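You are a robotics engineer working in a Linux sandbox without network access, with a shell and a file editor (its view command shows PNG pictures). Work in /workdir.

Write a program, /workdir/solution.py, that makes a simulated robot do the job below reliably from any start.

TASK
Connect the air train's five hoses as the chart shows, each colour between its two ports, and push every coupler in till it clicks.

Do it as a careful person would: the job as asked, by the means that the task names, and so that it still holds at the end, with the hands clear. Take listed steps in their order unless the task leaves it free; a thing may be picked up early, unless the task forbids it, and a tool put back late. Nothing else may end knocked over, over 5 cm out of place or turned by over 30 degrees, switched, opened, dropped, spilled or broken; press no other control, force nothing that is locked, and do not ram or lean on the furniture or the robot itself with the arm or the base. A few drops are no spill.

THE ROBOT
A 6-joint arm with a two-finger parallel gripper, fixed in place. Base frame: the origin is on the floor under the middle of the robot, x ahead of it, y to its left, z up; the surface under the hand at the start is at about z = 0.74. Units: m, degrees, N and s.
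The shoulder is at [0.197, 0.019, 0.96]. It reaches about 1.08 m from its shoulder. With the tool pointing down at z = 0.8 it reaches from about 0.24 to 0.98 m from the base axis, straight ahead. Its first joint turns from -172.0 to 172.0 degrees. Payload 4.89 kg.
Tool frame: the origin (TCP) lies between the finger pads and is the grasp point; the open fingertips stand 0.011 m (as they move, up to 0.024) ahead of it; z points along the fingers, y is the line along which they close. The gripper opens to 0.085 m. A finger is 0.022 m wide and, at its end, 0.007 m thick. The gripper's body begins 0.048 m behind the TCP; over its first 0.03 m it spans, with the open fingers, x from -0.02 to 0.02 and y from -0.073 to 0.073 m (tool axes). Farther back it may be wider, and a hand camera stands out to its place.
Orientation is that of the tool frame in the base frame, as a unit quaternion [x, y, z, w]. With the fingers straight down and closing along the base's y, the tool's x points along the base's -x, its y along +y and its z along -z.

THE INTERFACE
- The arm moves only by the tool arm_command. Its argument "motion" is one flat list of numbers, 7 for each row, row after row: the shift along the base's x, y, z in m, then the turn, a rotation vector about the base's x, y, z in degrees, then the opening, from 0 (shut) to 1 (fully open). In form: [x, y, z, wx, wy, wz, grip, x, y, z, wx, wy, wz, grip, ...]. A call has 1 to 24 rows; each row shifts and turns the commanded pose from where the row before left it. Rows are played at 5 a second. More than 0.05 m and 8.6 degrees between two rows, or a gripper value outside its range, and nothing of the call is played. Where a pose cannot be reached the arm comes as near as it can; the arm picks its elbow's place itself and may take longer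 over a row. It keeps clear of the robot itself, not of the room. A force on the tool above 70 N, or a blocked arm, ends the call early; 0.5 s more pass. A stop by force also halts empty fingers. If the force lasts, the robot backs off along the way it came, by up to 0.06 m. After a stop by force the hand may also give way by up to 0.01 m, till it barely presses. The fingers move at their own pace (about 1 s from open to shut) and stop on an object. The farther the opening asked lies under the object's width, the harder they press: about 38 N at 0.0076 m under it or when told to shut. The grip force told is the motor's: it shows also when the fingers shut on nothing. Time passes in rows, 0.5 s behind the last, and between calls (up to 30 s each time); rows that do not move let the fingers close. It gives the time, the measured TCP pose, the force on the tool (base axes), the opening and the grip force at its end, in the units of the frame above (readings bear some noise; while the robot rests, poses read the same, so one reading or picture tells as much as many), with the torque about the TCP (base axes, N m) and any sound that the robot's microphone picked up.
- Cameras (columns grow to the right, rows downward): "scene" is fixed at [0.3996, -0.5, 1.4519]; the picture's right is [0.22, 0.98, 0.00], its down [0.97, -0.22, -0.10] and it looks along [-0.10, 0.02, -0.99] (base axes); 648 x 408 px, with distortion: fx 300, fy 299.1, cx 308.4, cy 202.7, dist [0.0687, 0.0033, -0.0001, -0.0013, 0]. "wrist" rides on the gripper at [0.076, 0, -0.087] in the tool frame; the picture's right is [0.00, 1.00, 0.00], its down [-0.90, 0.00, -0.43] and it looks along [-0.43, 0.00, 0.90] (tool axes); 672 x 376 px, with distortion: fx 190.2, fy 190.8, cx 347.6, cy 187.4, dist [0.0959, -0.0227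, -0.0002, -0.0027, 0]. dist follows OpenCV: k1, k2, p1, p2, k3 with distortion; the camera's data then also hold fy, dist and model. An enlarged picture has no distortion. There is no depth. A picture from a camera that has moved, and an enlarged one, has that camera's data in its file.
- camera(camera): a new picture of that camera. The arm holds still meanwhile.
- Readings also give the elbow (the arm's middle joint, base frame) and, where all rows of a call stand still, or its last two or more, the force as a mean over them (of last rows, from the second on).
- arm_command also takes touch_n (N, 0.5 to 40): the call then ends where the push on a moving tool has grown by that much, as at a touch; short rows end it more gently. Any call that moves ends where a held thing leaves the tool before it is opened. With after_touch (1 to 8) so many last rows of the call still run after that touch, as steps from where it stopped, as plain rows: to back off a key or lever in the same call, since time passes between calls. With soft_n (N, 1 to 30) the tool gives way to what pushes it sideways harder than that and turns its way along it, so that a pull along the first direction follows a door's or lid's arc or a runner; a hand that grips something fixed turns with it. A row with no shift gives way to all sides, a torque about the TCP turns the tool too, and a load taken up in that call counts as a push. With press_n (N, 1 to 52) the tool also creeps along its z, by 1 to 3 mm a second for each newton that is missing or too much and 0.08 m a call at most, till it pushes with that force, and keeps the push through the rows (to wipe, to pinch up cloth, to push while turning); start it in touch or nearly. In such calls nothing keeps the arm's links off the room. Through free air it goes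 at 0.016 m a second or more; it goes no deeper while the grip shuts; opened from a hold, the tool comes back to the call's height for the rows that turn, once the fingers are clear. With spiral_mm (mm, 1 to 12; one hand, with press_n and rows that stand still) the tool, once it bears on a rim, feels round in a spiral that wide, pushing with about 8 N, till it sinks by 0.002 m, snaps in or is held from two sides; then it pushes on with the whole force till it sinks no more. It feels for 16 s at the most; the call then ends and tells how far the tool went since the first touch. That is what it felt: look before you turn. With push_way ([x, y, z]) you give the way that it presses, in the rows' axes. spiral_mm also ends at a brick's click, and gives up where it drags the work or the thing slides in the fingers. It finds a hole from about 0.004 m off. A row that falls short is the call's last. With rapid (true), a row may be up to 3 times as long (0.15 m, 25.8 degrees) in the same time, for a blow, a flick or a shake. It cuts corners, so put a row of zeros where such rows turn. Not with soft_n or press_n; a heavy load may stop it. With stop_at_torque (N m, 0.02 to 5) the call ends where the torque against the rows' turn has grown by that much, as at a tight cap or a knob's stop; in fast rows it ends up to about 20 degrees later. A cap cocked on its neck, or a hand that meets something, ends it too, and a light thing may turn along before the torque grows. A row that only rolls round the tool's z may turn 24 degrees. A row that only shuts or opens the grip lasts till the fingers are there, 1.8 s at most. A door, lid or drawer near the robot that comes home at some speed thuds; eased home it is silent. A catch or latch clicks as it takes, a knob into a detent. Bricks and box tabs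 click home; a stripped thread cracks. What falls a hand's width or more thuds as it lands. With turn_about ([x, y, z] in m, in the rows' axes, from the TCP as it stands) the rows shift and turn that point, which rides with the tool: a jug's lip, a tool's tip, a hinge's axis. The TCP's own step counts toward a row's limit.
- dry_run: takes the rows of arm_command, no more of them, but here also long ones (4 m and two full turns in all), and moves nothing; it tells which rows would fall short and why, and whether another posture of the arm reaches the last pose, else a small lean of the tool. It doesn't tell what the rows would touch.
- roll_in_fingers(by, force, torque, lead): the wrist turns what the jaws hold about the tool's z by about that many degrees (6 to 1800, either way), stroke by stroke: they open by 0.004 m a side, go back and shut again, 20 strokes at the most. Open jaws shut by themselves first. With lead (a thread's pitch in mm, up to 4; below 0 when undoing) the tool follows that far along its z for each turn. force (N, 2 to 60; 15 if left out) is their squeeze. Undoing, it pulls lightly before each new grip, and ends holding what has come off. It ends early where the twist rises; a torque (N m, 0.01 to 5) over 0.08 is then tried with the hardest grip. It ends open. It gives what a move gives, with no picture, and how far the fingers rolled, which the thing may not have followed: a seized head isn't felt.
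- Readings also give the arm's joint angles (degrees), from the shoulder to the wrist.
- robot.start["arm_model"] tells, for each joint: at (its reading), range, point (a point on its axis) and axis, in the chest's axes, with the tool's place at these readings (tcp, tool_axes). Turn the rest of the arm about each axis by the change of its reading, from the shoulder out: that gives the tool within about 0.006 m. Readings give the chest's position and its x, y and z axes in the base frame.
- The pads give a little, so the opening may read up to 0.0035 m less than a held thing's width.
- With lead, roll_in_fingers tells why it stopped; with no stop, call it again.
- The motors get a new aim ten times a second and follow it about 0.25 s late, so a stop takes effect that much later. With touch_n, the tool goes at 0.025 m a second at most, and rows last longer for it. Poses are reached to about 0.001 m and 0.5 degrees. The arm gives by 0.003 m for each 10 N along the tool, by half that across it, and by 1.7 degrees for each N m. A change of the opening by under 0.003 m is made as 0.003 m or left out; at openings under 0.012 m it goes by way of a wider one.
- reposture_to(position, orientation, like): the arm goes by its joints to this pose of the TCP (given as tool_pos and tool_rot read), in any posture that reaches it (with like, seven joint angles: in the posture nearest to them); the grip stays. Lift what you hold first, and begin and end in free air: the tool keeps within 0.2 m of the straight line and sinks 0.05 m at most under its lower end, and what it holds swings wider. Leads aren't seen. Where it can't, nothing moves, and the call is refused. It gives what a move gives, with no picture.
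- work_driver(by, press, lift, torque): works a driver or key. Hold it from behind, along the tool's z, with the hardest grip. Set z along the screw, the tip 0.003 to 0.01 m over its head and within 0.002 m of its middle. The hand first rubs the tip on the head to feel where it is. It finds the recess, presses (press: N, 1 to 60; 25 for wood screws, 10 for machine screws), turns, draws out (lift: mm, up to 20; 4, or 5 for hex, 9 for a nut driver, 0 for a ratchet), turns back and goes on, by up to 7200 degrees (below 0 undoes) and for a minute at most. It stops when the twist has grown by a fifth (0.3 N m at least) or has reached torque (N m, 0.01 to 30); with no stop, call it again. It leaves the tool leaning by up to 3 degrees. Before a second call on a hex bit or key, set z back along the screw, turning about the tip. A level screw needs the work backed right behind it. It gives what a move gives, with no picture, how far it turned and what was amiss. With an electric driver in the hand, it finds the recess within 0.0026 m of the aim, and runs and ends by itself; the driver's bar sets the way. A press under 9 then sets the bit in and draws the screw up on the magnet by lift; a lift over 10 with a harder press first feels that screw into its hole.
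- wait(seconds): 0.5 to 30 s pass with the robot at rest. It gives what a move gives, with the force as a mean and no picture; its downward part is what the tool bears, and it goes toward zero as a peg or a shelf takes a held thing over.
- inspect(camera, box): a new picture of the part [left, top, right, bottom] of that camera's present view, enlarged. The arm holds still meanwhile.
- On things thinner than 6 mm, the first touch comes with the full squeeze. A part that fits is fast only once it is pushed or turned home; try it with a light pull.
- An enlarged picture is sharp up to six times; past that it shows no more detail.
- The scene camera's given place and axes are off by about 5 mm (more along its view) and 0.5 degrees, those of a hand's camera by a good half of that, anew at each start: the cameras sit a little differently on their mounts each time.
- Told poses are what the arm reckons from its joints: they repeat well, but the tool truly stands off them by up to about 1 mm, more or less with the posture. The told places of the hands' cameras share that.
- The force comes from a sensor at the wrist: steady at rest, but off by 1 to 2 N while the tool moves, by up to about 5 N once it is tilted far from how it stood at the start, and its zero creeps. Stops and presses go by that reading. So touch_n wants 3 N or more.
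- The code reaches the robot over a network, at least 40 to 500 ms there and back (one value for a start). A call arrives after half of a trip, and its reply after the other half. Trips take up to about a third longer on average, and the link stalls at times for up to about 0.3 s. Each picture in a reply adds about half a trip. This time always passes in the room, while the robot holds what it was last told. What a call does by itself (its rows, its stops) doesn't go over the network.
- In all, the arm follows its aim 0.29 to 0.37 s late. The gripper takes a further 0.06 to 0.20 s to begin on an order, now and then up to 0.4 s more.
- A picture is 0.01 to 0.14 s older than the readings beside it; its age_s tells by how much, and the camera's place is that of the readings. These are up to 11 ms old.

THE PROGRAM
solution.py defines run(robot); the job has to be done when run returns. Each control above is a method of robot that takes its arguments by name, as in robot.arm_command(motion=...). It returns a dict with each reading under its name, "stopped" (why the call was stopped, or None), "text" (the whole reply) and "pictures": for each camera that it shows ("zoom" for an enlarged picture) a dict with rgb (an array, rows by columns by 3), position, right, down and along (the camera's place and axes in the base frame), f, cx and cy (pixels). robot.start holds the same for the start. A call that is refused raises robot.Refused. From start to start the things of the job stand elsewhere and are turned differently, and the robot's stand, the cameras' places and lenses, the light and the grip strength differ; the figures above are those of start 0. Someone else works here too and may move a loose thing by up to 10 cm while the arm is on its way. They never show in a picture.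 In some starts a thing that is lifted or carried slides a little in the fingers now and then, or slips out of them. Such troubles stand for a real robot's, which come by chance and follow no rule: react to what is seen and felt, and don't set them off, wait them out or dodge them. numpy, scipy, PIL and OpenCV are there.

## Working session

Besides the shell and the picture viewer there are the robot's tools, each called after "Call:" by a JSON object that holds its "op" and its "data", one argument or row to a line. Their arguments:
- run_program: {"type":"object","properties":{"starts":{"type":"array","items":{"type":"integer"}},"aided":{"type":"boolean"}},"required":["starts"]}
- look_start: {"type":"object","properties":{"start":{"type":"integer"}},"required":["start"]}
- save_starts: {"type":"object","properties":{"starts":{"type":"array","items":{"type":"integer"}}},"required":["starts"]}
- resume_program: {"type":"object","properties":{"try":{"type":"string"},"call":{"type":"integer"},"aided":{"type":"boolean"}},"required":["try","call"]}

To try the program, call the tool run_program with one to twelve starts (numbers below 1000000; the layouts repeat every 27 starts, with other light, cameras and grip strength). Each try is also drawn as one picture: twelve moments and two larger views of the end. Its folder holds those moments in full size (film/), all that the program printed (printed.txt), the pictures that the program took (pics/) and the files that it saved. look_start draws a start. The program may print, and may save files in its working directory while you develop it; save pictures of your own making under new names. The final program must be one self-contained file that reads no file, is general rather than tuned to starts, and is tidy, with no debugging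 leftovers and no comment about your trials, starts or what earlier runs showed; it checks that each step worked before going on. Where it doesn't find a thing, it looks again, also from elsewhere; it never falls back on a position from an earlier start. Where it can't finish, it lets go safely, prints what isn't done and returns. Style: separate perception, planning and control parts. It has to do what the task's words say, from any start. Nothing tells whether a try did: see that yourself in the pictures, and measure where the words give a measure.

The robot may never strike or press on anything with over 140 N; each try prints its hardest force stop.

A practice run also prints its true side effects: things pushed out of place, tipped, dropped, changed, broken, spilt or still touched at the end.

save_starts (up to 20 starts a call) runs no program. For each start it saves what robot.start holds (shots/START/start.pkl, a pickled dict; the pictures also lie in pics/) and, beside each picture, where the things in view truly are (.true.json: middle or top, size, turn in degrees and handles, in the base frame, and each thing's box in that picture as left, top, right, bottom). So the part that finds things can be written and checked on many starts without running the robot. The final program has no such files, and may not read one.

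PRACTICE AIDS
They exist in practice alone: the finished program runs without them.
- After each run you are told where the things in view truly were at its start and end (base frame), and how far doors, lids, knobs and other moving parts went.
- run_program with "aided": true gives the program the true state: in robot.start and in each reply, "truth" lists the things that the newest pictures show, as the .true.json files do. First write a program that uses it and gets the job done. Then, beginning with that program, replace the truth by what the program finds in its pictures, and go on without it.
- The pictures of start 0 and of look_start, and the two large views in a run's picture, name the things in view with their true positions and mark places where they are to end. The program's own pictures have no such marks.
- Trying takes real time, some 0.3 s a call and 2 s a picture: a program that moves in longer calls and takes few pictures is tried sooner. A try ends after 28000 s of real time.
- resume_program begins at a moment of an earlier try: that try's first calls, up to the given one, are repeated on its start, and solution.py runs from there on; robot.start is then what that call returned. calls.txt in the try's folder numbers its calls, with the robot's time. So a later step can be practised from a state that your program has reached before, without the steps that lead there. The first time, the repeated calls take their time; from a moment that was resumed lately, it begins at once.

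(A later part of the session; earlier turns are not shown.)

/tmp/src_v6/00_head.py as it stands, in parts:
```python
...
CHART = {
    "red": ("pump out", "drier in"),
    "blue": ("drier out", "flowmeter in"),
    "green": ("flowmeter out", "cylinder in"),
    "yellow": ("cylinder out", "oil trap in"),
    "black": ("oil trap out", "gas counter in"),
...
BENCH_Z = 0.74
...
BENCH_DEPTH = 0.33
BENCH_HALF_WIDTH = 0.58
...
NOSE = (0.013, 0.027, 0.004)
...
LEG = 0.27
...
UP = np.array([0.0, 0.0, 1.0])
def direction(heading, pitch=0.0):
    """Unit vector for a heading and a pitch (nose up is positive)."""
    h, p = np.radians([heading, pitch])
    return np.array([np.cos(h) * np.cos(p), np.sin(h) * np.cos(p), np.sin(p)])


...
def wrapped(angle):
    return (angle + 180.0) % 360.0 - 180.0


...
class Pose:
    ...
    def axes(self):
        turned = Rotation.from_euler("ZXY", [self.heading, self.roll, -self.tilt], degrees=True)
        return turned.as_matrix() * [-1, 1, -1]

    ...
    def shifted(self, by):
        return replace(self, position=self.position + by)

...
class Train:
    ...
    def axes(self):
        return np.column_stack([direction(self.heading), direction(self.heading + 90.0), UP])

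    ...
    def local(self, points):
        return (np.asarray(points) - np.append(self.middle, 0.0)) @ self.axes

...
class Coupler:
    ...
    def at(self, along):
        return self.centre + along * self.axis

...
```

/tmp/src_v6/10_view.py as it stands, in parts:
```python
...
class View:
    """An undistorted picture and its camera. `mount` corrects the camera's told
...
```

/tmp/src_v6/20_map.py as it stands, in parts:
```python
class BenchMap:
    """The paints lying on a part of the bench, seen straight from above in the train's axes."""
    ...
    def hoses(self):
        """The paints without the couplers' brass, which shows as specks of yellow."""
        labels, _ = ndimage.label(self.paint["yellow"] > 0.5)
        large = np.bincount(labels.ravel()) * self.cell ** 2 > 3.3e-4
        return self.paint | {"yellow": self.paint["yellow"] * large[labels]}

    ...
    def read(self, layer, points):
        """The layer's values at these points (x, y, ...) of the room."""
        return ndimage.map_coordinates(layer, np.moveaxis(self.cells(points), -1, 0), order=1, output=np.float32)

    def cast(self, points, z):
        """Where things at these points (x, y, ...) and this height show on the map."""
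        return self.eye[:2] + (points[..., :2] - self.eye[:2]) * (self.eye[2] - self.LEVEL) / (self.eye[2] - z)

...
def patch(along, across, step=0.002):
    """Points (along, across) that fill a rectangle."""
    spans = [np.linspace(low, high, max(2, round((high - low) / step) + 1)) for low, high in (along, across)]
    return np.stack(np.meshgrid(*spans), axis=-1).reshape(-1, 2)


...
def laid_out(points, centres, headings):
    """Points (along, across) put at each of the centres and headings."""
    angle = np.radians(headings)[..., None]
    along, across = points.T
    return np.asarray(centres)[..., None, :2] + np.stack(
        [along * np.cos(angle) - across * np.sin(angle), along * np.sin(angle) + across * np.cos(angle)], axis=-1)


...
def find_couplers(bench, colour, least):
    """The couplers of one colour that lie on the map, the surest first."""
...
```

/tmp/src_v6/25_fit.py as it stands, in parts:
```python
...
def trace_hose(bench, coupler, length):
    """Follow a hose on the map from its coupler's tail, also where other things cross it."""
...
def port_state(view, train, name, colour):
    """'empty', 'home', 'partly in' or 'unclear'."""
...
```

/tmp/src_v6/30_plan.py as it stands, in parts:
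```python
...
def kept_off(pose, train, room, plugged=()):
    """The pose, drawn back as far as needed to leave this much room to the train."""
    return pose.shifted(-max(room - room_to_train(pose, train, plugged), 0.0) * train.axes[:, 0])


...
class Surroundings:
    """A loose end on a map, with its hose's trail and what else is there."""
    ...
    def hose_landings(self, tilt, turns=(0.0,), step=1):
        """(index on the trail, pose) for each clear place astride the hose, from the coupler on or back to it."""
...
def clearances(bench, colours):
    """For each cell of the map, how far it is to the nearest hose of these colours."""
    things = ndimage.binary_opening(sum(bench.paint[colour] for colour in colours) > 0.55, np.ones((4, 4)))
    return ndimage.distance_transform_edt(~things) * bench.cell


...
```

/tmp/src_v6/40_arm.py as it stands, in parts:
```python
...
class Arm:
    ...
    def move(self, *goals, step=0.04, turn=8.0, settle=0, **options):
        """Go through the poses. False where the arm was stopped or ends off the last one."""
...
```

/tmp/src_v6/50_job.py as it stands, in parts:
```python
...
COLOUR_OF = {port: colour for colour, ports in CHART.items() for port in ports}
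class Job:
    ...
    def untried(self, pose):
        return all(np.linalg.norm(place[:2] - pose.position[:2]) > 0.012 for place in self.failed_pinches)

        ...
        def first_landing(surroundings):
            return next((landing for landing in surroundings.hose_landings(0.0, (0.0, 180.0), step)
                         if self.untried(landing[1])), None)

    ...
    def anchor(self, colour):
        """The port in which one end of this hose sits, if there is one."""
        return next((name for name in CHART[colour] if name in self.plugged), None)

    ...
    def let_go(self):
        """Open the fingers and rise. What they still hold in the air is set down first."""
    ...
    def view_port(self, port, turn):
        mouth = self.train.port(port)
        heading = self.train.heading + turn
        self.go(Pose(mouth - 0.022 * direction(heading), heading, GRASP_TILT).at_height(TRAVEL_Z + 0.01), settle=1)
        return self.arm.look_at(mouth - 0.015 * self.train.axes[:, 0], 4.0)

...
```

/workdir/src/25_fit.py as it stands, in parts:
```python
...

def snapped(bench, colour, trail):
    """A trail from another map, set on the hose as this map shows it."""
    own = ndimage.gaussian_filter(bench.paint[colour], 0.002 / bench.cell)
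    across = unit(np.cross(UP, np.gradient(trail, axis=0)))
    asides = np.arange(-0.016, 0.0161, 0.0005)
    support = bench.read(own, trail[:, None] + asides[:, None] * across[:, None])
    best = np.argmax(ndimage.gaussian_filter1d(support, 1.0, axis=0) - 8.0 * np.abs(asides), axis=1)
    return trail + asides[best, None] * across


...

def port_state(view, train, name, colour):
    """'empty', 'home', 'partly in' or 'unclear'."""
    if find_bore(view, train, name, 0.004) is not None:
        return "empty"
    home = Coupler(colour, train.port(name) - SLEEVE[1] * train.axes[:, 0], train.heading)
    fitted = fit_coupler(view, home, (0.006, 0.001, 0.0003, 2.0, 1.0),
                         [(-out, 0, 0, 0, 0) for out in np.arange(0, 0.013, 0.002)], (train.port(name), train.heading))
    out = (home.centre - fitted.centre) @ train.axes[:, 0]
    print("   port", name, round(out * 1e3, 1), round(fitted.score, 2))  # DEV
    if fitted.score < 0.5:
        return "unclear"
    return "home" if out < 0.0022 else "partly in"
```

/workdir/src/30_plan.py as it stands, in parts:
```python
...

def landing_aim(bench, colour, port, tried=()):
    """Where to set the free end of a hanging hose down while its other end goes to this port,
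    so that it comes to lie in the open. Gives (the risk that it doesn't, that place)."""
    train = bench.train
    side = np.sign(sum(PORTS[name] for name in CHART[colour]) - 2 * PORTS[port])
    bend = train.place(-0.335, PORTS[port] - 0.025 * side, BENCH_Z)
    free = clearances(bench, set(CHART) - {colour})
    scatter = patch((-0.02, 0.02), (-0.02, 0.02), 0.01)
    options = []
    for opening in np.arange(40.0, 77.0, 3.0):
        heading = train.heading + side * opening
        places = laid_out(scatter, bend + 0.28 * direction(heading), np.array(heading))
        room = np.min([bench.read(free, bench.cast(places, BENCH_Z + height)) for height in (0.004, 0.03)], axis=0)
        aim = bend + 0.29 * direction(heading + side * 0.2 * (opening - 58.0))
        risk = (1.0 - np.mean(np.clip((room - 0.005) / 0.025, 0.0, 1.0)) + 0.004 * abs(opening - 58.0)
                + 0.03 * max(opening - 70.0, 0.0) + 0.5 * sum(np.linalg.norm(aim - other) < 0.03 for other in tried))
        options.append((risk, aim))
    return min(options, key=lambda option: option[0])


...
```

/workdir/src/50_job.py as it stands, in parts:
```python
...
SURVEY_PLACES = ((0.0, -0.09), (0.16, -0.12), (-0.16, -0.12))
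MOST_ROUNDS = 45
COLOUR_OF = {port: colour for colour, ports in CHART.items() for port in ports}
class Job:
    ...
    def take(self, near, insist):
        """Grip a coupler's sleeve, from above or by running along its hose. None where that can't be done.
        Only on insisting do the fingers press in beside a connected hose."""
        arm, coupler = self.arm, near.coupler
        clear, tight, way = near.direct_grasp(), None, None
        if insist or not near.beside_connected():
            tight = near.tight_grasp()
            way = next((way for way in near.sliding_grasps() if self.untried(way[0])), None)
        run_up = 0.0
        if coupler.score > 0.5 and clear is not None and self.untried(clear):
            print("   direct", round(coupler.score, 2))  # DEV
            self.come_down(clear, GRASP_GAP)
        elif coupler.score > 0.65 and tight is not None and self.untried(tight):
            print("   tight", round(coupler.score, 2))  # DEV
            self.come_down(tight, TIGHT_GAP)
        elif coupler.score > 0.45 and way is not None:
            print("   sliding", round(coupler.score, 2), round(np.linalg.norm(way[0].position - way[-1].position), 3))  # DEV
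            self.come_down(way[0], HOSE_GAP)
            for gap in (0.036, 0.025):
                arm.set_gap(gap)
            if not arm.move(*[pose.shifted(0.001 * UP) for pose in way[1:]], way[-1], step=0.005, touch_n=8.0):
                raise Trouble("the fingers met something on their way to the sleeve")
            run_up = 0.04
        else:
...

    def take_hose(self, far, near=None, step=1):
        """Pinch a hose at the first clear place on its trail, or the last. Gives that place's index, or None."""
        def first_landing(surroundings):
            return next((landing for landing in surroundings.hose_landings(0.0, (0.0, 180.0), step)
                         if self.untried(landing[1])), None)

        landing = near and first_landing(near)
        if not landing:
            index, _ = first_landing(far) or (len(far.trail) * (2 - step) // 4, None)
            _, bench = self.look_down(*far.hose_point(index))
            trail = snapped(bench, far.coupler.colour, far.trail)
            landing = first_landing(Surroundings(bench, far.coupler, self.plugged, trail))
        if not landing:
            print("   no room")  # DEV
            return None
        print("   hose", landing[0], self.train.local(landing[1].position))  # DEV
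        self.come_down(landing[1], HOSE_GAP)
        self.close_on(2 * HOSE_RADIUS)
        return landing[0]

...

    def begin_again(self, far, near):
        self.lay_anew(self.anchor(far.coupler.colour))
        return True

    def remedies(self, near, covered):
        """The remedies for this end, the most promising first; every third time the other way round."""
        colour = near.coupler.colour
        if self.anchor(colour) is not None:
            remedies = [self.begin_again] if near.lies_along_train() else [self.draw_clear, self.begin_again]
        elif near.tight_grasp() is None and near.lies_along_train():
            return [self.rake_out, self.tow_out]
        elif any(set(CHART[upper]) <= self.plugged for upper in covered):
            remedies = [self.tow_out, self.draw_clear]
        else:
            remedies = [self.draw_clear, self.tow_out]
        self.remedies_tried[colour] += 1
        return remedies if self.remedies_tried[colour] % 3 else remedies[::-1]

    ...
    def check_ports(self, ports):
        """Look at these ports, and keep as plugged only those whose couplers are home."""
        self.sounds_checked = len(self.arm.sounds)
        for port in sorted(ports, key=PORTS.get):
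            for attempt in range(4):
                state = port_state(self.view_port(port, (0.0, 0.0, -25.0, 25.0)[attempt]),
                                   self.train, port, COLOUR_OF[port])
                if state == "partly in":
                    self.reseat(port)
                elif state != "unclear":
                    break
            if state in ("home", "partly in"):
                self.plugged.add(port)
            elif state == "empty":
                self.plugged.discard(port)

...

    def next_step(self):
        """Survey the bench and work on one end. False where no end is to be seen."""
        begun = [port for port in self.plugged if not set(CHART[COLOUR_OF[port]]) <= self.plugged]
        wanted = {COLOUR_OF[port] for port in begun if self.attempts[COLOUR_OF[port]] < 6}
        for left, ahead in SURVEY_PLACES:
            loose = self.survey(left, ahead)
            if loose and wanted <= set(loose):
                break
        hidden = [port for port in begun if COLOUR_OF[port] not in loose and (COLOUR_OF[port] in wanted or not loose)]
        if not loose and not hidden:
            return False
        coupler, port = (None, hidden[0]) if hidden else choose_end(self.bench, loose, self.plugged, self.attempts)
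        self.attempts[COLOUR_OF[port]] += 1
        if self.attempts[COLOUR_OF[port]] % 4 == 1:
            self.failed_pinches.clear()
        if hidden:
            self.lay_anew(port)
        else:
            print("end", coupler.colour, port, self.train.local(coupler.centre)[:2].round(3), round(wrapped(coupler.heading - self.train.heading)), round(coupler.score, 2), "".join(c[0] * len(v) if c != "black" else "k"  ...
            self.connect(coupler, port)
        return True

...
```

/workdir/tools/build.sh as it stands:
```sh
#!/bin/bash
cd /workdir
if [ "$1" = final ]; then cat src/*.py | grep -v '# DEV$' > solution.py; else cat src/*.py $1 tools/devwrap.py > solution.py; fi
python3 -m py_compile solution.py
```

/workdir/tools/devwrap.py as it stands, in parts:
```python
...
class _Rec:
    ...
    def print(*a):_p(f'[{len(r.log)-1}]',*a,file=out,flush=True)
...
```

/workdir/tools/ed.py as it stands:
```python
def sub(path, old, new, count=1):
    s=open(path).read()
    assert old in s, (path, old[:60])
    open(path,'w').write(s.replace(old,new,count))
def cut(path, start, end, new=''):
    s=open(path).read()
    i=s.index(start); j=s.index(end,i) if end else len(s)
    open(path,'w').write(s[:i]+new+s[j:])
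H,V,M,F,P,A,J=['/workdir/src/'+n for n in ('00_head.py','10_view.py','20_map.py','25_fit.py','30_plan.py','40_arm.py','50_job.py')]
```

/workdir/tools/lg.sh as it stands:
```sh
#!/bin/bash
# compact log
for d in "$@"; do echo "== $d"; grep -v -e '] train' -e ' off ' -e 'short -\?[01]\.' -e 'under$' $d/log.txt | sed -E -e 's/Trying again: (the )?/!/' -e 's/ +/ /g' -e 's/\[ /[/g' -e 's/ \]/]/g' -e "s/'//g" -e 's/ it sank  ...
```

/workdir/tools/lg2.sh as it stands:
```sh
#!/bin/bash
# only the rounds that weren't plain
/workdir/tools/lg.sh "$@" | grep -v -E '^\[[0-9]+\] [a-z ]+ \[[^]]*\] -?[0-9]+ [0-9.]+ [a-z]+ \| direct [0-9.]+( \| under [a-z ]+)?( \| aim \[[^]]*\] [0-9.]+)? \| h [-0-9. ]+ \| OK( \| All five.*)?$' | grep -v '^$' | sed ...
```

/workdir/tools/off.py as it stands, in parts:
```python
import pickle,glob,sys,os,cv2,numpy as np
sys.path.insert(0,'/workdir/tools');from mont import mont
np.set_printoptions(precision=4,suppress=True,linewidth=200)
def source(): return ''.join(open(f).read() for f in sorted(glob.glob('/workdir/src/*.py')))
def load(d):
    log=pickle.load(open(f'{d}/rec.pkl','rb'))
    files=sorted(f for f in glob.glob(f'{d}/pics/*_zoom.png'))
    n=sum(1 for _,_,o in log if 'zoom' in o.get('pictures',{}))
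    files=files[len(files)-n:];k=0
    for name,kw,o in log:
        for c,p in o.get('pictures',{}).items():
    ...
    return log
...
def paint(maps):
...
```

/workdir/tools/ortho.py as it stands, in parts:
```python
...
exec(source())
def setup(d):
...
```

View /tmp/a.png

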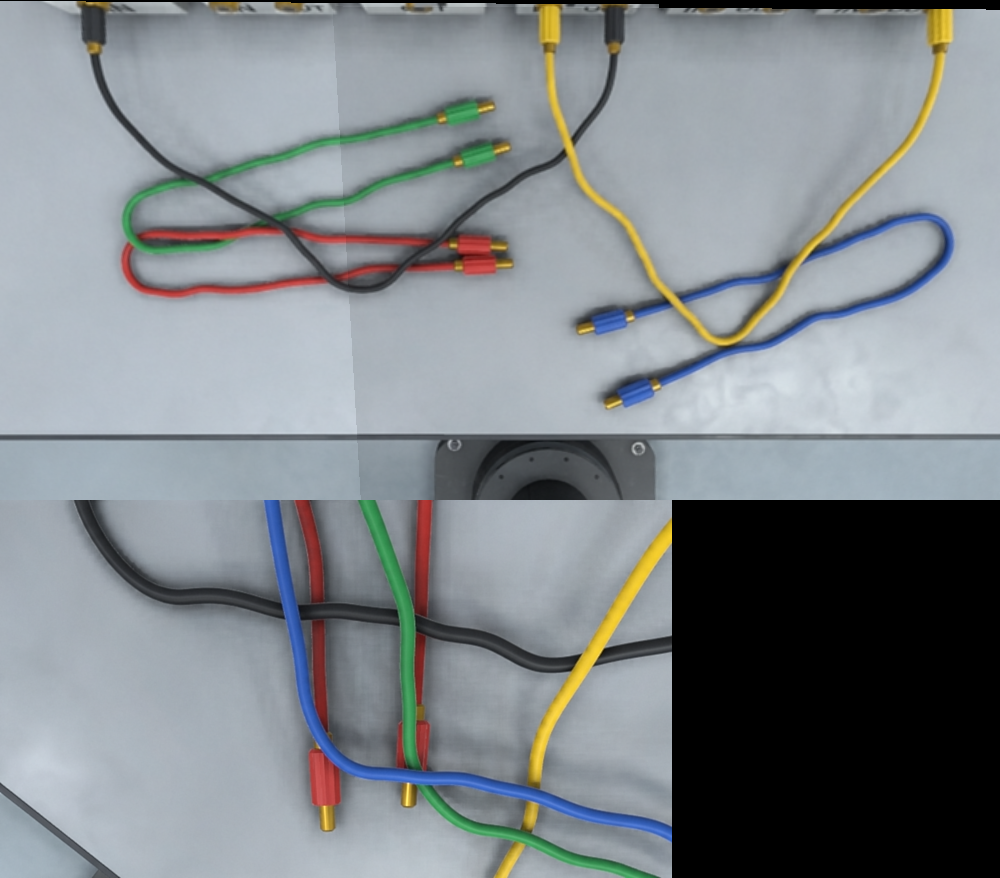

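```bash
cd /workdir && cat > /tmp/e1.py <<'E'
exec(open('tools/ed.py').read())
sub(F,'''def snapped(bench, colour, trail):''','''def straight_stretches(bench, colour):
    """The points and headings (both ways) at which this hose shows whole and runs straight."""
    own = bench.hoses[colour]
    points = np.array([bench.point(*cell) for cell in np.argwhere(own[::3, ::3] > 0.8) * 3]).reshape(-1, 3)
    headings = np.arange(0.0, 360.0, 6.0)
    stretch = laid_out(patch((-0.024, 0.024), (-0.001, 0.001), 0.004), points[:, None], headings[None])
    places, turns = np.nonzero(bench.read(own, stretch).mean(axis=-1) > 0.85)
    return points[places], headings[turns]


def snapped(bench, colour, trail):''')
sub(F,'''def port_state(view, train, name, colour):
    """'empty', 'home', 'partly in' or 'unclear'."""''','''def port_state(view, train, name, colour, play):
    """'empty', 'home' (to within `play`), 'partly in' or 'unclear'.
    A yellow sleeve merges with the port's brass, which makes it seem a millimetre deeper in."""''')
sub(F,'''    out = (home.centre - fitted.centre) @ train.axes[:, 0]
''','''    out = (home.centre - fitted.centre) @ train.axes[:, 0] + 0.001 * (colour == "yellow")
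''')
sub(F,'''"home" if out < 0.0022 else''','''"home" if out < play else''')
sub(J,'''                state = port_state(self.view_port(port, (0.0, 0.0, -25.0, 25.0)[attempt]),
                                   self.train, port, COLOUR_OF[port])''','''                state = port_state(self.view_port(port, turn), self.train, port, COLOUR_OF[port], play)''')
sub(J,'''            for attempt in range(4):
                state''','''            for turn, play in PORT_CHECKS:
                state''')
sub(J,'''MOST_ROUNDS = 45''','''# The looks at a port, as (turn off its axis, how far out its coupler may seem to stand).
PORT_CHECKS = ((0.0, 0.0003), (0.0, 0.0015), (-25.0, 0.0022), (25.0, 0.0022))
MOST_ROUNDS = 45''')
sub(P,'''def landing_aim(bench''','''def slides(bench, colour, couplers):
    """Ways to slide a loose hose lengthwise under the others, as (point to pinch, heading, distance), the best
    first. The fingers keep clear, the hose stays on the bench, and a coupler should come into the open."""
    train = bench.train
    free = clearances(bench, set(CHART) - {colour})
    points, headings = straight_stretches(bench, colour)

    def room(places):
        return np.min([bench.read(free, bench.cast(places, BENCH_Z + height)) for height in (0.004, 0.03)], axis=(0, -1))

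    extent = np.vstack([points] + [coupler.at(NOSE[1]) for coupler in couplers])
    ahead, left, _ = train.local(extent).T
    options = []
    for distance in (0.03, 0.045, 0.06, 0.08, 0.1) if len(points) else ():
        ways = direction(headings, 0.0 * headings).T * distance
        forward, sideways, _ = (ways @ train.axes).T
        possible = ((room(laid_out(patch((-0.01, distance + 0.005), (0.0, 0.0), 0.005), points, headings)) > 0.014)
                    & (np.maximum(forward, 0.0) + train.local(points)[:, 0] < -0.06)
                    & (forward < max(-0.04 - ahead.max(), 0.005)) & (forward > min(0.03 - BENCH_DEPTH - ahead.min(), 0.0))
                    & (np.abs(np.median(left) + sideways) < BENCH_HALF_WIDTH - LEG))
        gains = np.max([np.minimum(room(np.linspace(coupler.at(-0.02), coupler.at(0.02), 5) + ways[:, None]), 0.03)
                        for coupler in couplers] + [0.0 * headings], axis=0)
        gains += 0.1 * distance + 0.2 * np.minimum(room(points[:, None]), 0.03)
        options += [(gains[i], (points[i], headings[i], distance)) for i in np.nonzero(possible)[0]]
    return [slide for _, slide in sorted(options, key=lambda option: -option[0])]


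def landing_aim(bench''')
sub(J,'''    def begin_again(self, far, near):''','''    def slide_out(self, far, near):
        return self.slide(far.coupler.colour, [far.coupler])

    def slide(self, colour, couplers):
        """Pinch a loose hose wherever it lies clear, and slide it lengthwise under the others."""
        for point, heading, distance in slides(self.bench, colour, couplers)[:200:5]:
            lead = Coupler(colour, point + 0.035 * direction(heading), heading)
            stretch = Surroundings(self.bench, lead, self.plugged, trace_hose(self.bench, lead, 0.055))
            if self.first_landing(stretch):
                break
        else:
            return False
        print("   slide", self.train.local(point)[:2], round(wrapped(heading - self.train.heading)), distance)  # DEV
        if self.take_hose(stretch) is None:
            self.failed_pinches.append(point)
            return False
        raised = self.arm.pose.shifted(0.002 * UP)
        self.arm.move(raised, kept_off(raised.shifted(distance * direction(heading)), self.train, 0.005, self.plugged),
                      step=0.01, touch_n=6.0)
        self.let_go()
        return True

    def begin_again(self, far, near):''')
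sub(J,'''        def first_landing(surroundings):
            return next((landing for landing in surroundings.hose_landings(0.0, (0.0, 180.0), step)
                         if self.untried(landing[1])), None)

        landing = near and first_landing(near)
        if not landing:
            index, _ = first_landing(far) or''','''        landing = near and self.first_landing(near, step)
        if not landing:
            index, _ = self.first_landing(far, step) or''')
sub(J,'''landing = first_landing(Surroundings(bench, far.coupler, self.plugged, trail))''','''landing = self.first_landing(Surroundings(bench, far.coupler, self.plugged, trail), step)''')
sub(J,'''    def take_hose(self, far''','''    def first_landing(self, surroundings, step=1):
        return next((landing for landing in surroundings.hose_landings(0.0, (0.0, 180.0), step)
                     if self.untried(landing[1])), None)

    def take_hose(self, far''')
sub(J,'''            return [self.rake_out, self.tow_out]''','''            return [self.rake_out, self.tow_out, self.slide_out]''')
sub(J,'''[self.tow_out, self.draw_clear]''','''[self.tow_out, self.draw_clear, self.slide_out]''')
sub(J,'''[self.draw_clear, self.tow_out]''','''[self.draw_clear, self.tow_out, self.slide_out]''')
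sub(J,'''        run_up = 0.0
        if coupler.score > 0.5 and''','''        sureness, run_up = coupler.score + 0.25 * insist, 0.0
        if sureness > 0.5 and''')
sub(J,'''elif coupler.score > 0.65 and''','''elif sureness > 0.65 and''')
sub(J,'''elif coupler.score > 0.45 and''','''elif sureness > 0.45 and''')
sub(J,'''Only on insisting do the fingers press in beside a connected hose."""''','''Only on insisting do the fingers press in beside a connected hose, or go for a half-hidden coupler."""''')
sub(J,'''        if not loose and not hidden:
            return False
''','''        if not loose and not hidden:
            return self.uncover()
''')
sub(J,'''    def next_step(self):
        """Survey the bench and work on one end. False where no end is to be seen."""''','''    def uncover(self):
        """Slide a hose whose couplers are both hidden. False where there is none, or no room to."""
        buried = [colour for colour in CHART if self.anchor(colour) is None]
        if buried:
            self.survey()
        return any(self.slide(colour, []) for colour in buried)

    def next_step(self):
        """Survey the bench and work on one end. False where there is nothing to work on."""''')
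E
python3 /tmp/e1.py && cat > /tmp/t1.py <<'E'
import sys,time;sys.path.insert(0,'/workdir/tools')
from ortho import *
log,train,mount,t=setup('runs/026_start27')
def survey(i):
    vs=[View(log[k][2]['pictures']['zoom'],mount) for k in (i-1,i)]
    return BenchMap(vs,train,(-0.38,0.01),(-0.58,0.58))
b=survey(166)
k=find_couplers(b,'red',0.55)
for cs in (k,[]):
    t0=time.time();s=slides(b,'red',cs);print(len(s),time.time()-t0)
    for p,h,d in s[:30:3]: print(train.local(p)[:2],wrapped(h-train.heading),d)
b=survey(88)
for c in CHART:
    s=slides(b,c,[]);print(c,len(s),[(train.local(p)[:2],round(wrapped(h-train.heading)),d) for p,h,d in s[:1]])
E
python3 /tmp/t1.py
```

```text
22 0.055223941802978516
[-0.062  0.077] -128.9944802561281 0.06
[-0.077  0.062] -134.9944802561281 0.045
[-0.068  0.071] -134.9944802561281 0.045
[-0.086  0.053] -134.9944802561281 0.03
[-0.08   0.059] -140.9944802561281 0.03
[-0.077  0.062] -134.9944802561281 0.03
[-0.071  0.068] -134.9944802561281 0.03
[-0.062  0.077] -128.9944802561281 0.03
22 0.0477294921875
[-0.065  0.074] -134.9944802561281 0.06
[-0.074  0.065] -134.9944802561281 0.045
[-0.065  0.074] -134.9944802561281 0.045
[-0.086  0.053] -134.9944802561281 0.03
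[-0.08   0.059] -140.9944802561281 0.03
[-0.077  0.062] -134.9944802561281 0.03
[-0.071  0.068] -134.9944802561281 0.03
[-0.062  0.077] -128.9944802561281 0.03
red 319 [(array([-0.212,  0.209]), 93, 0.1)]
blue 189 [(array([-0.221, -0.304]), 105, 0.08)]
green 255 [(array([-0.11 ,  0.191]), -75, 0.1)]
yellow 271 [(array([-0.14 , -0.082]), -129, 0.08)]
black 48 [(array([-0.116, -0.028]), 117, 0.08)]
```

```bash
cd /workdir && python3 tools/res.py 026_start27 163 10
```

```text
['cylinder in', 'cylinder out', 'drier out', 'flowmeter in', 'flowmeter out', 'gas counter in', 'oil trap in', 'oil trap out']
```

Call:
{"op": "resume_program", "data": {
  "try": "runs/026_start27",
  "call": 163
}}

```text
start 27: the program ran to its end; ended at 739 s after 111 calls; force stops 0; side effects: none; picture: runs/028_start27/film.png
truly, at the start (base frame, m): red hose middle [0.571, -0.2, 0.745]; red coupler middle [0.456, -0.31, 0.747], turned -43.0 degrees; red coupler middle [0.47, -0.318, 0.747], turned -44.0 degrees; blue hose middle [0.256, -0.474, 0.744]; blue coupler middle [0.301, -0.321, 0.747], turned -24.0 degrees; blue coupler middle [0.339, -0.338, 0.747], turned 156.0 degrees; green hose middle [0.613, -0.241, 0.745]; green coupler middle [0.519, -0.371, 0.747], turned -29.0 degrees; green coupler middle [0.552, -0.386, 0.747], turned -31.0 degrees; yellow hose middle [0.283, -0.606, 0.744]; yellow coupler middle [0.412, -0.512, 0.747], turned -63.0 degrees; yellow coupler middle [0.432, -0.549, 0.747], turned 120.0 degrees; black hose middle [0.591, -0.045, 0.744]; black coupler middle [0.484, -0.163, 0.747], turned 146.0 degrees; black coupler middle [0.519, -0.187, 0.747], turned -35.0 degrees
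truly, at the end (base frame, m): red hose middle [0.434, -0.378, 0.762]; red coupler middle [0.465, -0.558, 0.782], turned -134.0 degrees; red coupler middle [0.618, -0.406, 0.782], turned -135.0 degrees; blue hose middle [0.492, -0.37, 0.762]; blue coupler middle [0.719, -0.304, 0.782], turned -142.0 degrees; blue coupler middle [0.431, -0.592, 0.782], turned -143.0 degrees; green hose middle [0.467, -0.414, 0.765]; green coupler middle [0.38, -0.643, 0.782], turned -126.0 degrees; green coupler middle [0.685, -0.338, 0.782], turned -129.0 degrees; yellow hose middle [0.351, -0.476, 0.758]; yellow coupler middle [0.55, -0.474, 0.782], turned -136.0 degrees; yellow coupler middle [0.346, -0.677, 0.782], turned -139.0 degrees; black hose middle [0.566, -0.288, 0.758]; black coupler middle [0.516, -0.507, 0.782], turned -129.0 degrees; black coupler middle [0.787, -0.236, 0.782], turned -128.0 degrees
[110] All five hoses are connected and clicked home.
[110] cpu 11.9
```

```bash
cd /workdir && cut -c1-200 $(ls -d runs/* | tail -1)/log.txt
```

```text
[0] train Train(middle=array([ 0.5806, -0.4548]), heading=np.float64(-45.005519743871886)) [ 0.001  -0.0032 -0.0028  0.0005  0.0034  0.0025]
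[0] resumed ['cylinder in', 'cylinder out', 'drier out', 'flowmeter in', 'flowmeter out', 'gas counter in', 'oil trap in', 'oil trap out']
[3] end red drier in [-0.208 -0.012] -135 0.84 r
[7]    no room
[7]    draw to [-0.2435  0.0319] -147
[9]    no room
[9]    slide [-0.062  0.077] -129 0.06
[11]    hose 3 [-0.0612  0.0763  0.7641]
[14]    short 0.0
[23] end red pump out [-0.188 -0.096] -120 0.89 r
[27]    hose 40 [-0.0519  0.0754  0.7641]
[30]    short 0.3
[31]    tow [-0.15    0.2554  0.7741]
[39] end red pump out [-0.196 -0.046] -112 0.88 rr
[41]    slide [-0.134  0.14 ] -117 0.06
[43]    hose 3 [-0.1351  0.1406  0.7641]
[45]    short 0.0
[54] end red drier in [-0.248 -0.084] -120 0.97 rr
[56]    direct 0.81
[58]    short -0.2
[59]    under black blue green
[59]    aim [-0.2648  0.1004] 0.19
[67]    held [-3.4 -1.3 20. ] 12.9 was [-3.3  0.  20. ] 13.3 0.64
[69]    push ['snap'] [17.4 -0.6  3.3] it sank and 
[74] end red pump out [-0.268  0.102] 90 0.97 r
[76]    direct 0.81
[78]    short -0.2
[79]    under
[83]    held [-3.4 -1.2 20.1] 13.1 was [-2.   0.  19.8] 13.2 0.64
[85]    push ['snap'] [16.5  0.1  3.8] it sank and 
[89]    port cylinder out -1.0 0.92
[91]    port cylinder in -0.7 0.73
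[93]    port drier out -0.8 0.7
[95]    port drier in -1.1 0.74
[97]    port oil trap out -0.7 0.78
[99]    port oil trap in -1.3 0.93
[101]    port pump out -1.1 0.74
[103]    port flowmeter out -0.3 0.72
[105]    port flowmeter in -0.5 0.71
[107]    port gas counter in -0.5 0.77
[110] All five hoses are connected and clicked home.
[110] cpu 11.9
```

```bash
cd /workdir && tools/lg2.sh runs/025_* runs/026_start{29,31,32,33,36,38,40,42,43} 2>&1 | cut -c1-220
```

```text
== runs/025_start28
[53] yellow oil trap in [-0.07 -0.23] 112 0.98 rrbbggyy | rake [-0.05 -0.26]
[62] yellow oil trap in [-0.13 -0.23] 127 0.99 rrbbggyy | tight 0.87+ | aim [-0.24 -0.28] 0.06 | h -2. 15.9 0.92 | OK
[139] blue flowmeter in [-0.24 -0.12] 112 0.94 rrbb | hose 61 [-0.12 -0.33] | tow [-0.15 -0.5 0.77]
[155] blue flowmeter in [-0.19 -0.26] 90 0.87 rrbb | hose 61 [-0.14 -0.49] | tow [-0.15 -0.5 0.77]
[171] blue drier out [-0.17 -0.25] 97 0.77 rrbb | hose 61 [-0.19 -0.51] | tow [-0.19 -0.5 0.77]
[187] blue flowmeter in [-0.19 -0.25] 82 0.83 rrbb | tight 0.81+++ | aim [-0.24 -0.04] 0.05 | h 5.6 11.9 0.73 | !blue coupler didnt go into flowmeter in.
[224] red pump out [-0.17 0.18] -60 0.81 rrbb | hose 53 [-0.33 0.41] | tow [-0.22 0.5 0.77]
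[239] red pump out [-0.13 0.23] -83 0.94 rrbb | hose 61 [-0.24 0.46] | tow [-0.22 0.5 0.77]
[255] red pump out [-0.13 0.25] -83 0.92 rrbb | hose 61 [-0.22 0.49] | tow [-0.22 0.5 0.77]
[307] blue drier out [-0.24 -0.03] -68 0.88 bb | hose 33 [-0.33 0.12] | tow [-0.22 0.30 0.77]
[342] blue drier out [-0.22 -0.00] -68 0.95 b | draw to [-0.27 0.01] -80 | hose 3 [-0.23 0.02]
[355] blue drier out [-0.28 0.01] -90 0.97 b | direct 0.77 | h -4.1 12.4 0.67 | OK | port oil trap in -2.0 0.93
== runs/025_start30
[35] blue drier out [-0.15 0.02] -38 0.93 rrbggyykk | tight 0.81 | h -2.2 12.8 0.69 | OK
[90] yellow oil trap in [-0.18 -0.00] 75 0.87 rrggyy | draw to [-0.24 0.01] 90 | hose 5 [-0.20 -0.04]
[177] green cylinder in [-0.07 0.16] -113 0.91 gg | rake [-0.04 0.18]
[186] green cylinder in [-0.13 0.16] -128 0.95 gg | tight 0.82 | under black | aim [-0.28 -0.01] 0.55 | h -4.3 12.6 0.67 | OK
[206] green flowmeter out [-0.27 -0.04] 75 0.95 g | draw to [-0.19 -0.06] 57 | hose 5 [-0.28 -0.09]
[219] green flowmeter out [-0.19 -0.06] 60 0.95 g | direct 0.8 | h -3.3 22.2 0.55 | OK | port cylinder out -2.1 0.92 | port oil trap in -2.0 0.92
== runs/025_start34
[35] black gas counter in [-0.18 0.10] 60 0.88 rrbbggyyk | tight 0.83++ | h -2.1 19.2 0.74 | OK
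[133] red drier in [-0.2 0.01] -68 0.95 rrbb | tight 0.84++ | aim [-0.28 0.10] 0.07 | h -2.9 12.7 0.64 | OK
[179] blue drier out [-0.23 -0.14] 105 0.78 b | hose 61 [-0.20 -0.39] | tow [-0.20 -0.5 0.77]
[195] blue drier out [-0.21 -0.23] 105 0.87 bb | draw to [-0.15 -0.23] 93 | hose 7 [-0.20 -0.29]
[228] blue drier out [-0.25 -0.04] -83 0.96 b | draw to [-0.20 -0.06] -74 | hose 5 [-0.25 -0.00]
[241] blue drier out [-0.20 -0.06] -75 0.97 b
[243] anew blue flowmeter in | aim [-0.18 -0.01] 0.9 | h -6.4 12.0 0.64 | OK
[262] blue drier out [-0.19 -0.00] -68 0.96 b | draw to [-0.22 -0.04] -77 | hose 3 [-0.20 0.02]
== runs/025_start37
[52] yellow oil trap in [-0.13 -0.14] 82 0.86 rrggyykk | draw to [-0.18 -0.14] 94 | hose 3 [-0.13 -0.16]
[158] red pump out [-0.23 0.09] 67 0.99 rkk | tight 0.87 | h -1.8 10.1 0.72 | OK
[175] black oil trap out [-0.12 0.04] -128 0.65 kk | hose 61 [-0.31 0.16] | tow [-0.22 0.34 0.77]
[191] black oil trap out [-0.14 0.17] -165 0.93 kk | tight 0.87+ | aim [-0.23 0.16] 0.04 | h -0.9 12.5 0.79 | OK
[218] black gas counter in [-0.19 0.02] 30 0.93 k | draw to [-0.27 0.01] 51 | hose 12 [-0.22 -0.03]
[231] black gas counter in [-0.25 0.00] 37 0.95 k
[233] anew black oil trap out | aim [-0.18 0.13] 0.0 | h -5.6 11.8 0.81 | OK
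[252] black gas counter in [-0.14 0.00] 7 0.76 k | draw to [-0.09 -0.00] -5 | hose 33 [-0.17 -0.14]
[267] black gas counter in [-0.09 -0.01] -8 0.91 k | direct 0.86 | under yellow | h -2.3 12.4 0.78 | OK | port oil trap in -2.0 0.92
== runs/025_start41
[51] green cylinder in [-0.04 0.19] -82 0.93 rrbbggkk | rake [-0.03 0.22] | short 4.0
[60] green cylinder in [-0.11 0.20] -105 0.95 rrbbggkk | hose 52 [-0.01 0.46] | tow [-0.15 0.5 0.77]
[77] green flowmeter out [-0.06 0.23] -75 0.95 rrbbggkk | draw to [-0.13 0.20] -90 | hose 3 [-0.06 0.26]
[90] green cylinder in [-0.08 0.25] -52 0.97 rrbbggkk | tight 0.83++ | aim [-0.10 -0.12] 0.13 | h -3.2 16.0 0.67 | OK
[139] black gas counter in [-0.14 0.04] -105 0.93 rrbbkk | draw to [-0.23 0.09] -129 | hose 16 [-0.11 0.14]
[226] red drier in [-0.07 -0.00] -22 0.94 rr | tight 0.81+++ | under blue black green | aim [-0.28 0.10] 0.07 | h -2.4 12.6 0.7 | OK
[262] red pump out [-0.27 0.10] 90 0.98 r | direct 0.83 | h -2.6 12.9 0.69 | OK | port cylinder out -2.5 0.92 | port oil trap in -2.1 0.92
== runs/025_start47
[52] blue flowmeter in [-0.25 -0.14] 97 0.94 rrbggkk | hose 61 [-0.17 -0.39] | tow [-0.17 -0.5 0.77]
[131] black oil trap out [-0.03 0.33] 7 0.68 rrbbk | !no black coupler lies where one seemed to.
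[144] anew black gas counter in | aim [-0.13 0.11] 0.13 | h -4.8 12.7 0.78 | OK
[201] red drier in [-0.22 -0.12] -90 0.98 rbb | draw to [-0.27 -0.12] -102 | hose 3 [-0.22 -0.08]
[251] blue drier out [-0.20 -0.00] -68 0.98 b | direct 0.81 | h -1.7 13.0 0.68 | OK | port cylinder out -2.0 0.93
== runs/025_start50
[111] blue flowmeter in [-0.16 -0.03] 53 0.96 byykk | draw to [-0.11 -0.06] 41 | hose 15 [-0.21 -0.11]
[126] blue flowmeter in [-0.12 -0.06] 45 0.92 byykk | direct 0.74 | rise stopped 0.06 stopped in row 4: the held thing left the tool | !blue coupler slipped out.
[210] black gas counter in [-0.19 0.13] 60 0.93 k | direct 0.84 | under yellow | h -0.7 10.4 0.77 | OK | port cylinder out -2.0 0.91 | port oil trap in -2.1 0.93
== runs/025_start51
[51] green cylinder in [-0.09 0.19] -98 0.92 rrbbggkk | tight 0.81+ | aim [-0.18 -0.05] 0.09 | h -0.3 13.4 0.7 | OK
[93] black gas counter in [-0.2 0.00] -113 0.92 rrbbkk | draw to [-0.16 0.05] -107 | hose 3 [-0.18 0.03]
[176] red pump out [-0.15 0.15] -60 0.98 rr | direct 0.83 | under black | aim [-0.18 -0.16] 0.37 | hoist stopped [-0.15 0.15 0.91] stopped in row 17: the force on the tool changed by as much as was asked; the commanded p
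[189] red pump out [-0.15 0.15] -68 0.98 rr | direct 0.83 | under black | aim [-0.18 -0.16] 0.37 | hoist stopped [-0.15 0.15 0.92] stopped in row 18: the force on the tool changed by as much as was asked; the commanded p
[202] red drier in [-0.19 0.13] -75 0.92 rr | draw to [-0.26 0.12] -90 | hose 7 [-0.20 0.18]
== runs/026_start29
[89] yellow oil trap in [-0.05 -0.22] 105 0.85 rrggyy | rake [-0.03 -0.27]
[134] yellow oil trap in [-0.12 -0.22] 120 0.97 rryy | draw to [-0.17 -0.25] 132 | hose 3 [-0.10 -0.25]
[147] yellow cylinder out [-0.01 -0.20] 97 0.92 rryy | rake [-0.04 -0.23]
[212] red pump out [-0.26 0.09] 82 0.98 r | direct 0.82 | h -4. 13.6 0.67 | OK | port cylinder out -2.0 0.93 | port oil trap in -2.1 0.93
== runs/026_start31
[127] blue drier out [-0.25 -0.21] 128 0.91 bbyy | tight 0.78+ | under yellow | aim [-0.26 0.05] 0.28 | h -3.8 13.4 0.65 | OK
[168] yellow oil trap in [-0.17 -0.13] -7 0.82 yy | draw to [-0.21 -0.18] -22 | hose 3 [-0.20 -0.12]+
[186] yellow oil trap in [-0.2 -0.18] -30 0.92 yy | tight 0.9+++ | aim [-0.21 -0.27] 0.03 | h -4.8 12.2 0.93 | OK
[222] yellow cylinder out [-0.24 -0.19] -105 0.95 y | direct 0.86 | h -3.6 15.0 0.92 | OK | port cylinder out -2.0 0.92
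== runs/026_start32
[35] black gas counter in [-0.22 0.15] 75 0.95 rrbbggyyk | direct 0.84 | rise stopped 0.22 stopped in row 21: the held thing left the tool | !black coupler slipped out.
[46] black gas counter in [-0.13 0.17] 60 0.9 rrbbggyyk | tight 0.85+++++ | !fingers came down on something.
[78] black gas counter in [-0.14 0.17] 60 0.93 rrbbggyyk | draw to [-0.19 0.20] 75 | hose 13 [-0.18 0.10]
[144] red drier in [-0.17 0.03] -98 0.97 rrbbgg | hose 18 [-0.15 0.13] | tow [-0.15 0.31 0.77]
[159] blue flowmeter in [-0.23 -0.11] 67 0.86 rrbgg | tight 0.78+ | under yellow | aim [-0.19 -0.02] 0.01 | h 0.1 12.7 0.68 | OK
[221] green flowmeter out [-0.21 -0.02] 67 0.91 rrg | tight 0.8 | h -0.5 10.9 0.71 | OK
[238] red drier in [-0.14 0.15] -90 0.99 rr | tight 0.82+ | under black | aim [-0.24 0.09] 0.11 | h -2.8 12.1 0.67 | OK
[263] red pump out [-0.28 0.08] 90 0.96 r | direct 0.83 | h -0.2 12.7 0.69 | OK | port oil trap in -2.0 0.92
== runs/026_start33
[88] red drier in [-0.10 0.00] -120 0.92 rrggkk | direct 0.82 | under blue | aim [-0.23 0.08] 0.04 | hoist stopped [-0.14 0.05 1.23] [3. -0.2 -4.7] stopped in row 20: the force on the tool changed b | !red hose is caught
[105] red pump out [-0.12 0.06] -15 0.95 rrggkk | hose 55 [-0.21 -0.01] | tow [-0.21 0.16 0.77]
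[122] black oil trap out [-0.25 0.22] -112 0.85 rrggkk | tight 0.84++ | aim [-0.10 0.06] 0.31 | h -1.6 12.8 0.77 | OK
[152] black gas counter in [-0.13 0.08] 45 0.94 rrggk | draw to [-0.09 0.04] 33 | hose 7 [-0.17 0.04]
[165] black gas counter in [-0.13 -0.10] -180 0.61 rrgk | !no black coupler lies where one seemed to.
[177] black gas counter in [-0.08 0.05] 38 0.89 rrgk | tight 0.83+ | under red | h -1.8 15.0 0.76 | OK
[197] red pump out [-0.01 0.19] -7 0.71 rrg | hose 61 [-0.22 0.02] | tow [-0.22 -0.15 0.77]
[233] red pump out [-0.19 -0.05] -90 0.94 rg | draw to [-0.23 0.02] -120 | hose 35 [-0.10 0.09]
[252] red pump out [-0.01 0.14] 23 0.94 rgg | draw to [-0.17 0.25] 74 | hose 4 [-0.05 0.13]
[282] green flowmeter out [-0.11 0.16] -127 0.71 gg | hose 16 [-0.05 0.24] | tow [-0.15 0.42 0.77]
[298] green flowmeter out [-0.13 0.22] -120 0.71 gg | sliding 0.6 0.05 | gap 0.00 | !fingers closed on the wrong thing.
[312] green cylinder in [-0.15 0.20] -112 0.88 gg | hose 59 [-0.01 0.42] | tow [-0.15 0.5 0.77]
[349] green flowmeter out [-0.30 -0.02] 98 0.95 g | direct 0.8 | h -1. 13.2 0.68 | OK | port cylinder out -2.1 0.93
== runs/026_start36
[37] black oil trap out [-0.19 0.08] -67 0.95 rrbbggyyk | direct 0.84 | rise stopped 0.14 stopped in row 12: the held thing left the tool | !black coupler slipped out.
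[48] black oil trap out [-0.17 0.07] -67 0.95 rrbbggyyk | direct 0.84 | rise stopped 0.07 stopped in row 5: the held thing left the tool | !black coupler slipped out.
[75] yellow cylinder out [-0.07 -0.13] 98 0.96 rrbbggyy | direct 0.88 | aim [-0.16 -0.11] 0.03 | h -2.7 13.5 0.92 | push [] [3.4 0. 0.5] None | h -3.1 13.7 0.93 | OK
[177] red pump out [-0.23 -0.19] -180 0.59 rb | !no red coupler lies where one seemed to.
[192] anew red drier in | aim [-0.23 0.08] 0.49 | h -3.2 8.9 0.71 | OK
== runs/026_start38
[52] yellow oil trap in [-0.13 -0.15] 68 0.93 rrggyykk | draw to [-0.18 -0.14] 80 | hose 3 [-0.14 -0.18]
[65] yellow oil trap in [-0.18 -0.14] 75 0.96 rrggyykk | direct 0.87 | aim [-0.18 -0.25] 0.0 | hoist stopped [-0.18 -0.14 0.78] [-0.6 -0.7 0.] stopped in row 3: the held thing left the tool; th | !yellow hose slipped out
[76] yellow cylinder out [-0.08 -0.17] 68 0.9 rrggyykk | draw to [-0.14 -0.21] 77 | hose 3 [-0.10 -0.20]
[89] green flowmeter out [-0.08 0.11] -67 0.96 rrggyykk | direct 0.82 | under blue | aim [-0.23 -0.08] 0.04 | hoist stopped [-0.09 0.11 0.92] [-1.1 0.2 -4.] stopped in row 17: the force on the tool changed b | !green hos
[102] green flowmeter out [-0.08 0.10] -82 0.93 rrggyykk | hose 51 [-0.15 0.35] | tow [-0.15 0.5 0.77]
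[117] green cylinder in [-0.17 0.23] -82 0.93 rrggyykk | tight 0.85+++++ | !fingers came down on something.
[223] black oil trap out [-0.26 0.15] -112 0.93 yykk | direct 0.84 | aim [-0.18 0.13] 0.13 | hoist stopped [-0.26 0.15 0.80] [-1.6 0.2 0.4] stopped in row 4: the held thing left the tool; th | !black hose slipped out.
[271] yellow oil trap in [-0.18 -0.18] 75 0.98 yy | direct 0.87 | aim [-0.18 -0.25] 0.0 | hoist stopped [-0.18 -0.19 0.84] [-1.4 0.1 -0.5] stopped in row 8: the held thing left the tool; th | !yellow hose slipped out.
[302] yellow cylinder out [-0.22 -0.26] -75 0.99 y | direct 0.88 | h -0.6 15.9 0.92 | OK | port cylinder out -2.2 0.93
== runs/026_start40
[52] yellow oil trap in [-0.10 -0.20] 120 0.74 rrbbyykk | !no yellow coupler lies where one seemed to.
[59] yellow oil trap in [-0.12 -0.17] 128 0.72 rrbbyykk | no room | draw to [-0.24 -0.30] 170 | no room | !there is no room to take the yellow hose.
[70] yellow cylinder out [-0.08 -0.15] 128 0.95 rrbbyykk | draw to [-0.11 -0.09] 128 | hose 3 [-0.07 -0.17]
[103] yellow oil trap in [-0.16 -0.09] 60 0.93 rrbbykk | draw to [-0.09 -0.11] 48 | hose 3 [-0.17 -0.12]
[224] blue drier out [-0.23 -0.06] -67 0.97 b | draw to [-0.08 -0.00] -34 | hose 9 [-0.25 0.00]
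== runs/026_start42
[52] green cylinder in [-0.1 0.10] -90 0.91 rrbbggkk | tight 0.82+++++ | !fingers came down on something.
[84] green cylinder in [-0.1 0.10] -90 0.92 rrbbggkk | sliding 0.82 0.06 | gap 0.00 | !fingers closed on the wrong thing.
[98] green flowmeter out [-0.04 0.07] -90 0.9 rrbbggkk | rake [-0.03 0.10]
[107] green flowmeter out [-0.08 0.06] -90 0.93 rrbbggkk | tight 0.81 | aim [-0.13 -0.03] 0.25 | hoist stopped [-0.08 0.07 0.79] [0.5 0.4 0.4] stopped in row 4: the held thing left the tool; th | !green hose slipped out.
[175] red pump out [-0.11 -0.07] 15 0.94 rggkk | draw to [-0.27 0.01] 60 | hose 9 [-0.17 -0.08] | gap 0.00 | !fingers closed on the wrong thing.
[186] red pump out [-0.10 -0.06] 30 0.67 rggkk | draw to [-0.26 0.01] 72 | hose 40 [-0.27 -0.19]
[205] red pump out [-0.22 -0.19] -180 0.55 rgkk | !no red coupler lies where one seemed to.
[221] anew red drier in | aim [-0.28 0.10] 0.46 | h -2.2 11.2 0.67 | OK
[257] black oil trap out [-0.21 0.01] -75 0.86 ggkk | draw to [-0.26 0.04] -87 | hose 3 [-0.21 0.04]
[306] green flowmeter out [-0.00 0.01] -67 0.73 g | rake [-0.04 0.09] | short 5.9
[315] green cylinder in [-0.08 0.00] -45 0.83 gg | tight 0.79++++ | under red black blue | aim [-0.21 -0.03] 0.45 | h -2.5 12.9 0.67 | OK
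[355] green flowmeter out [-0.25 -0.04] 83 0.97 g | draw to [-0.19 -0.06] 68 | hose 5 [-0.26 -0.08]
== runs/026_start43
[125] green flowmeter out [-0.06 0.14] -105 0.9 rrg | rake [-0.04 0.17]
[134] green flowmeter out [-0.10 0.14] -105 0.73 rrgg | hose 18 [-0.06 0.24] | tow [-0.15 0.42 0.77]
[149] green flowmeter out [-0.12 0.20] -105 0.92 rrg | tight 0.84+++++ | !fingers came down on something.
[181] green flowmeter out [-0.12 0.20] -113 0.96 rrgg | sliding 0.82 0.03 | under black | aim [-0.23 -0.08] 0.05 | h -2.6 13.5 0.69 | OK
```

```bash
cd /workdir && tools/build.sh && cp -r src /tmp/src_v7
```

```text
(no output)
```

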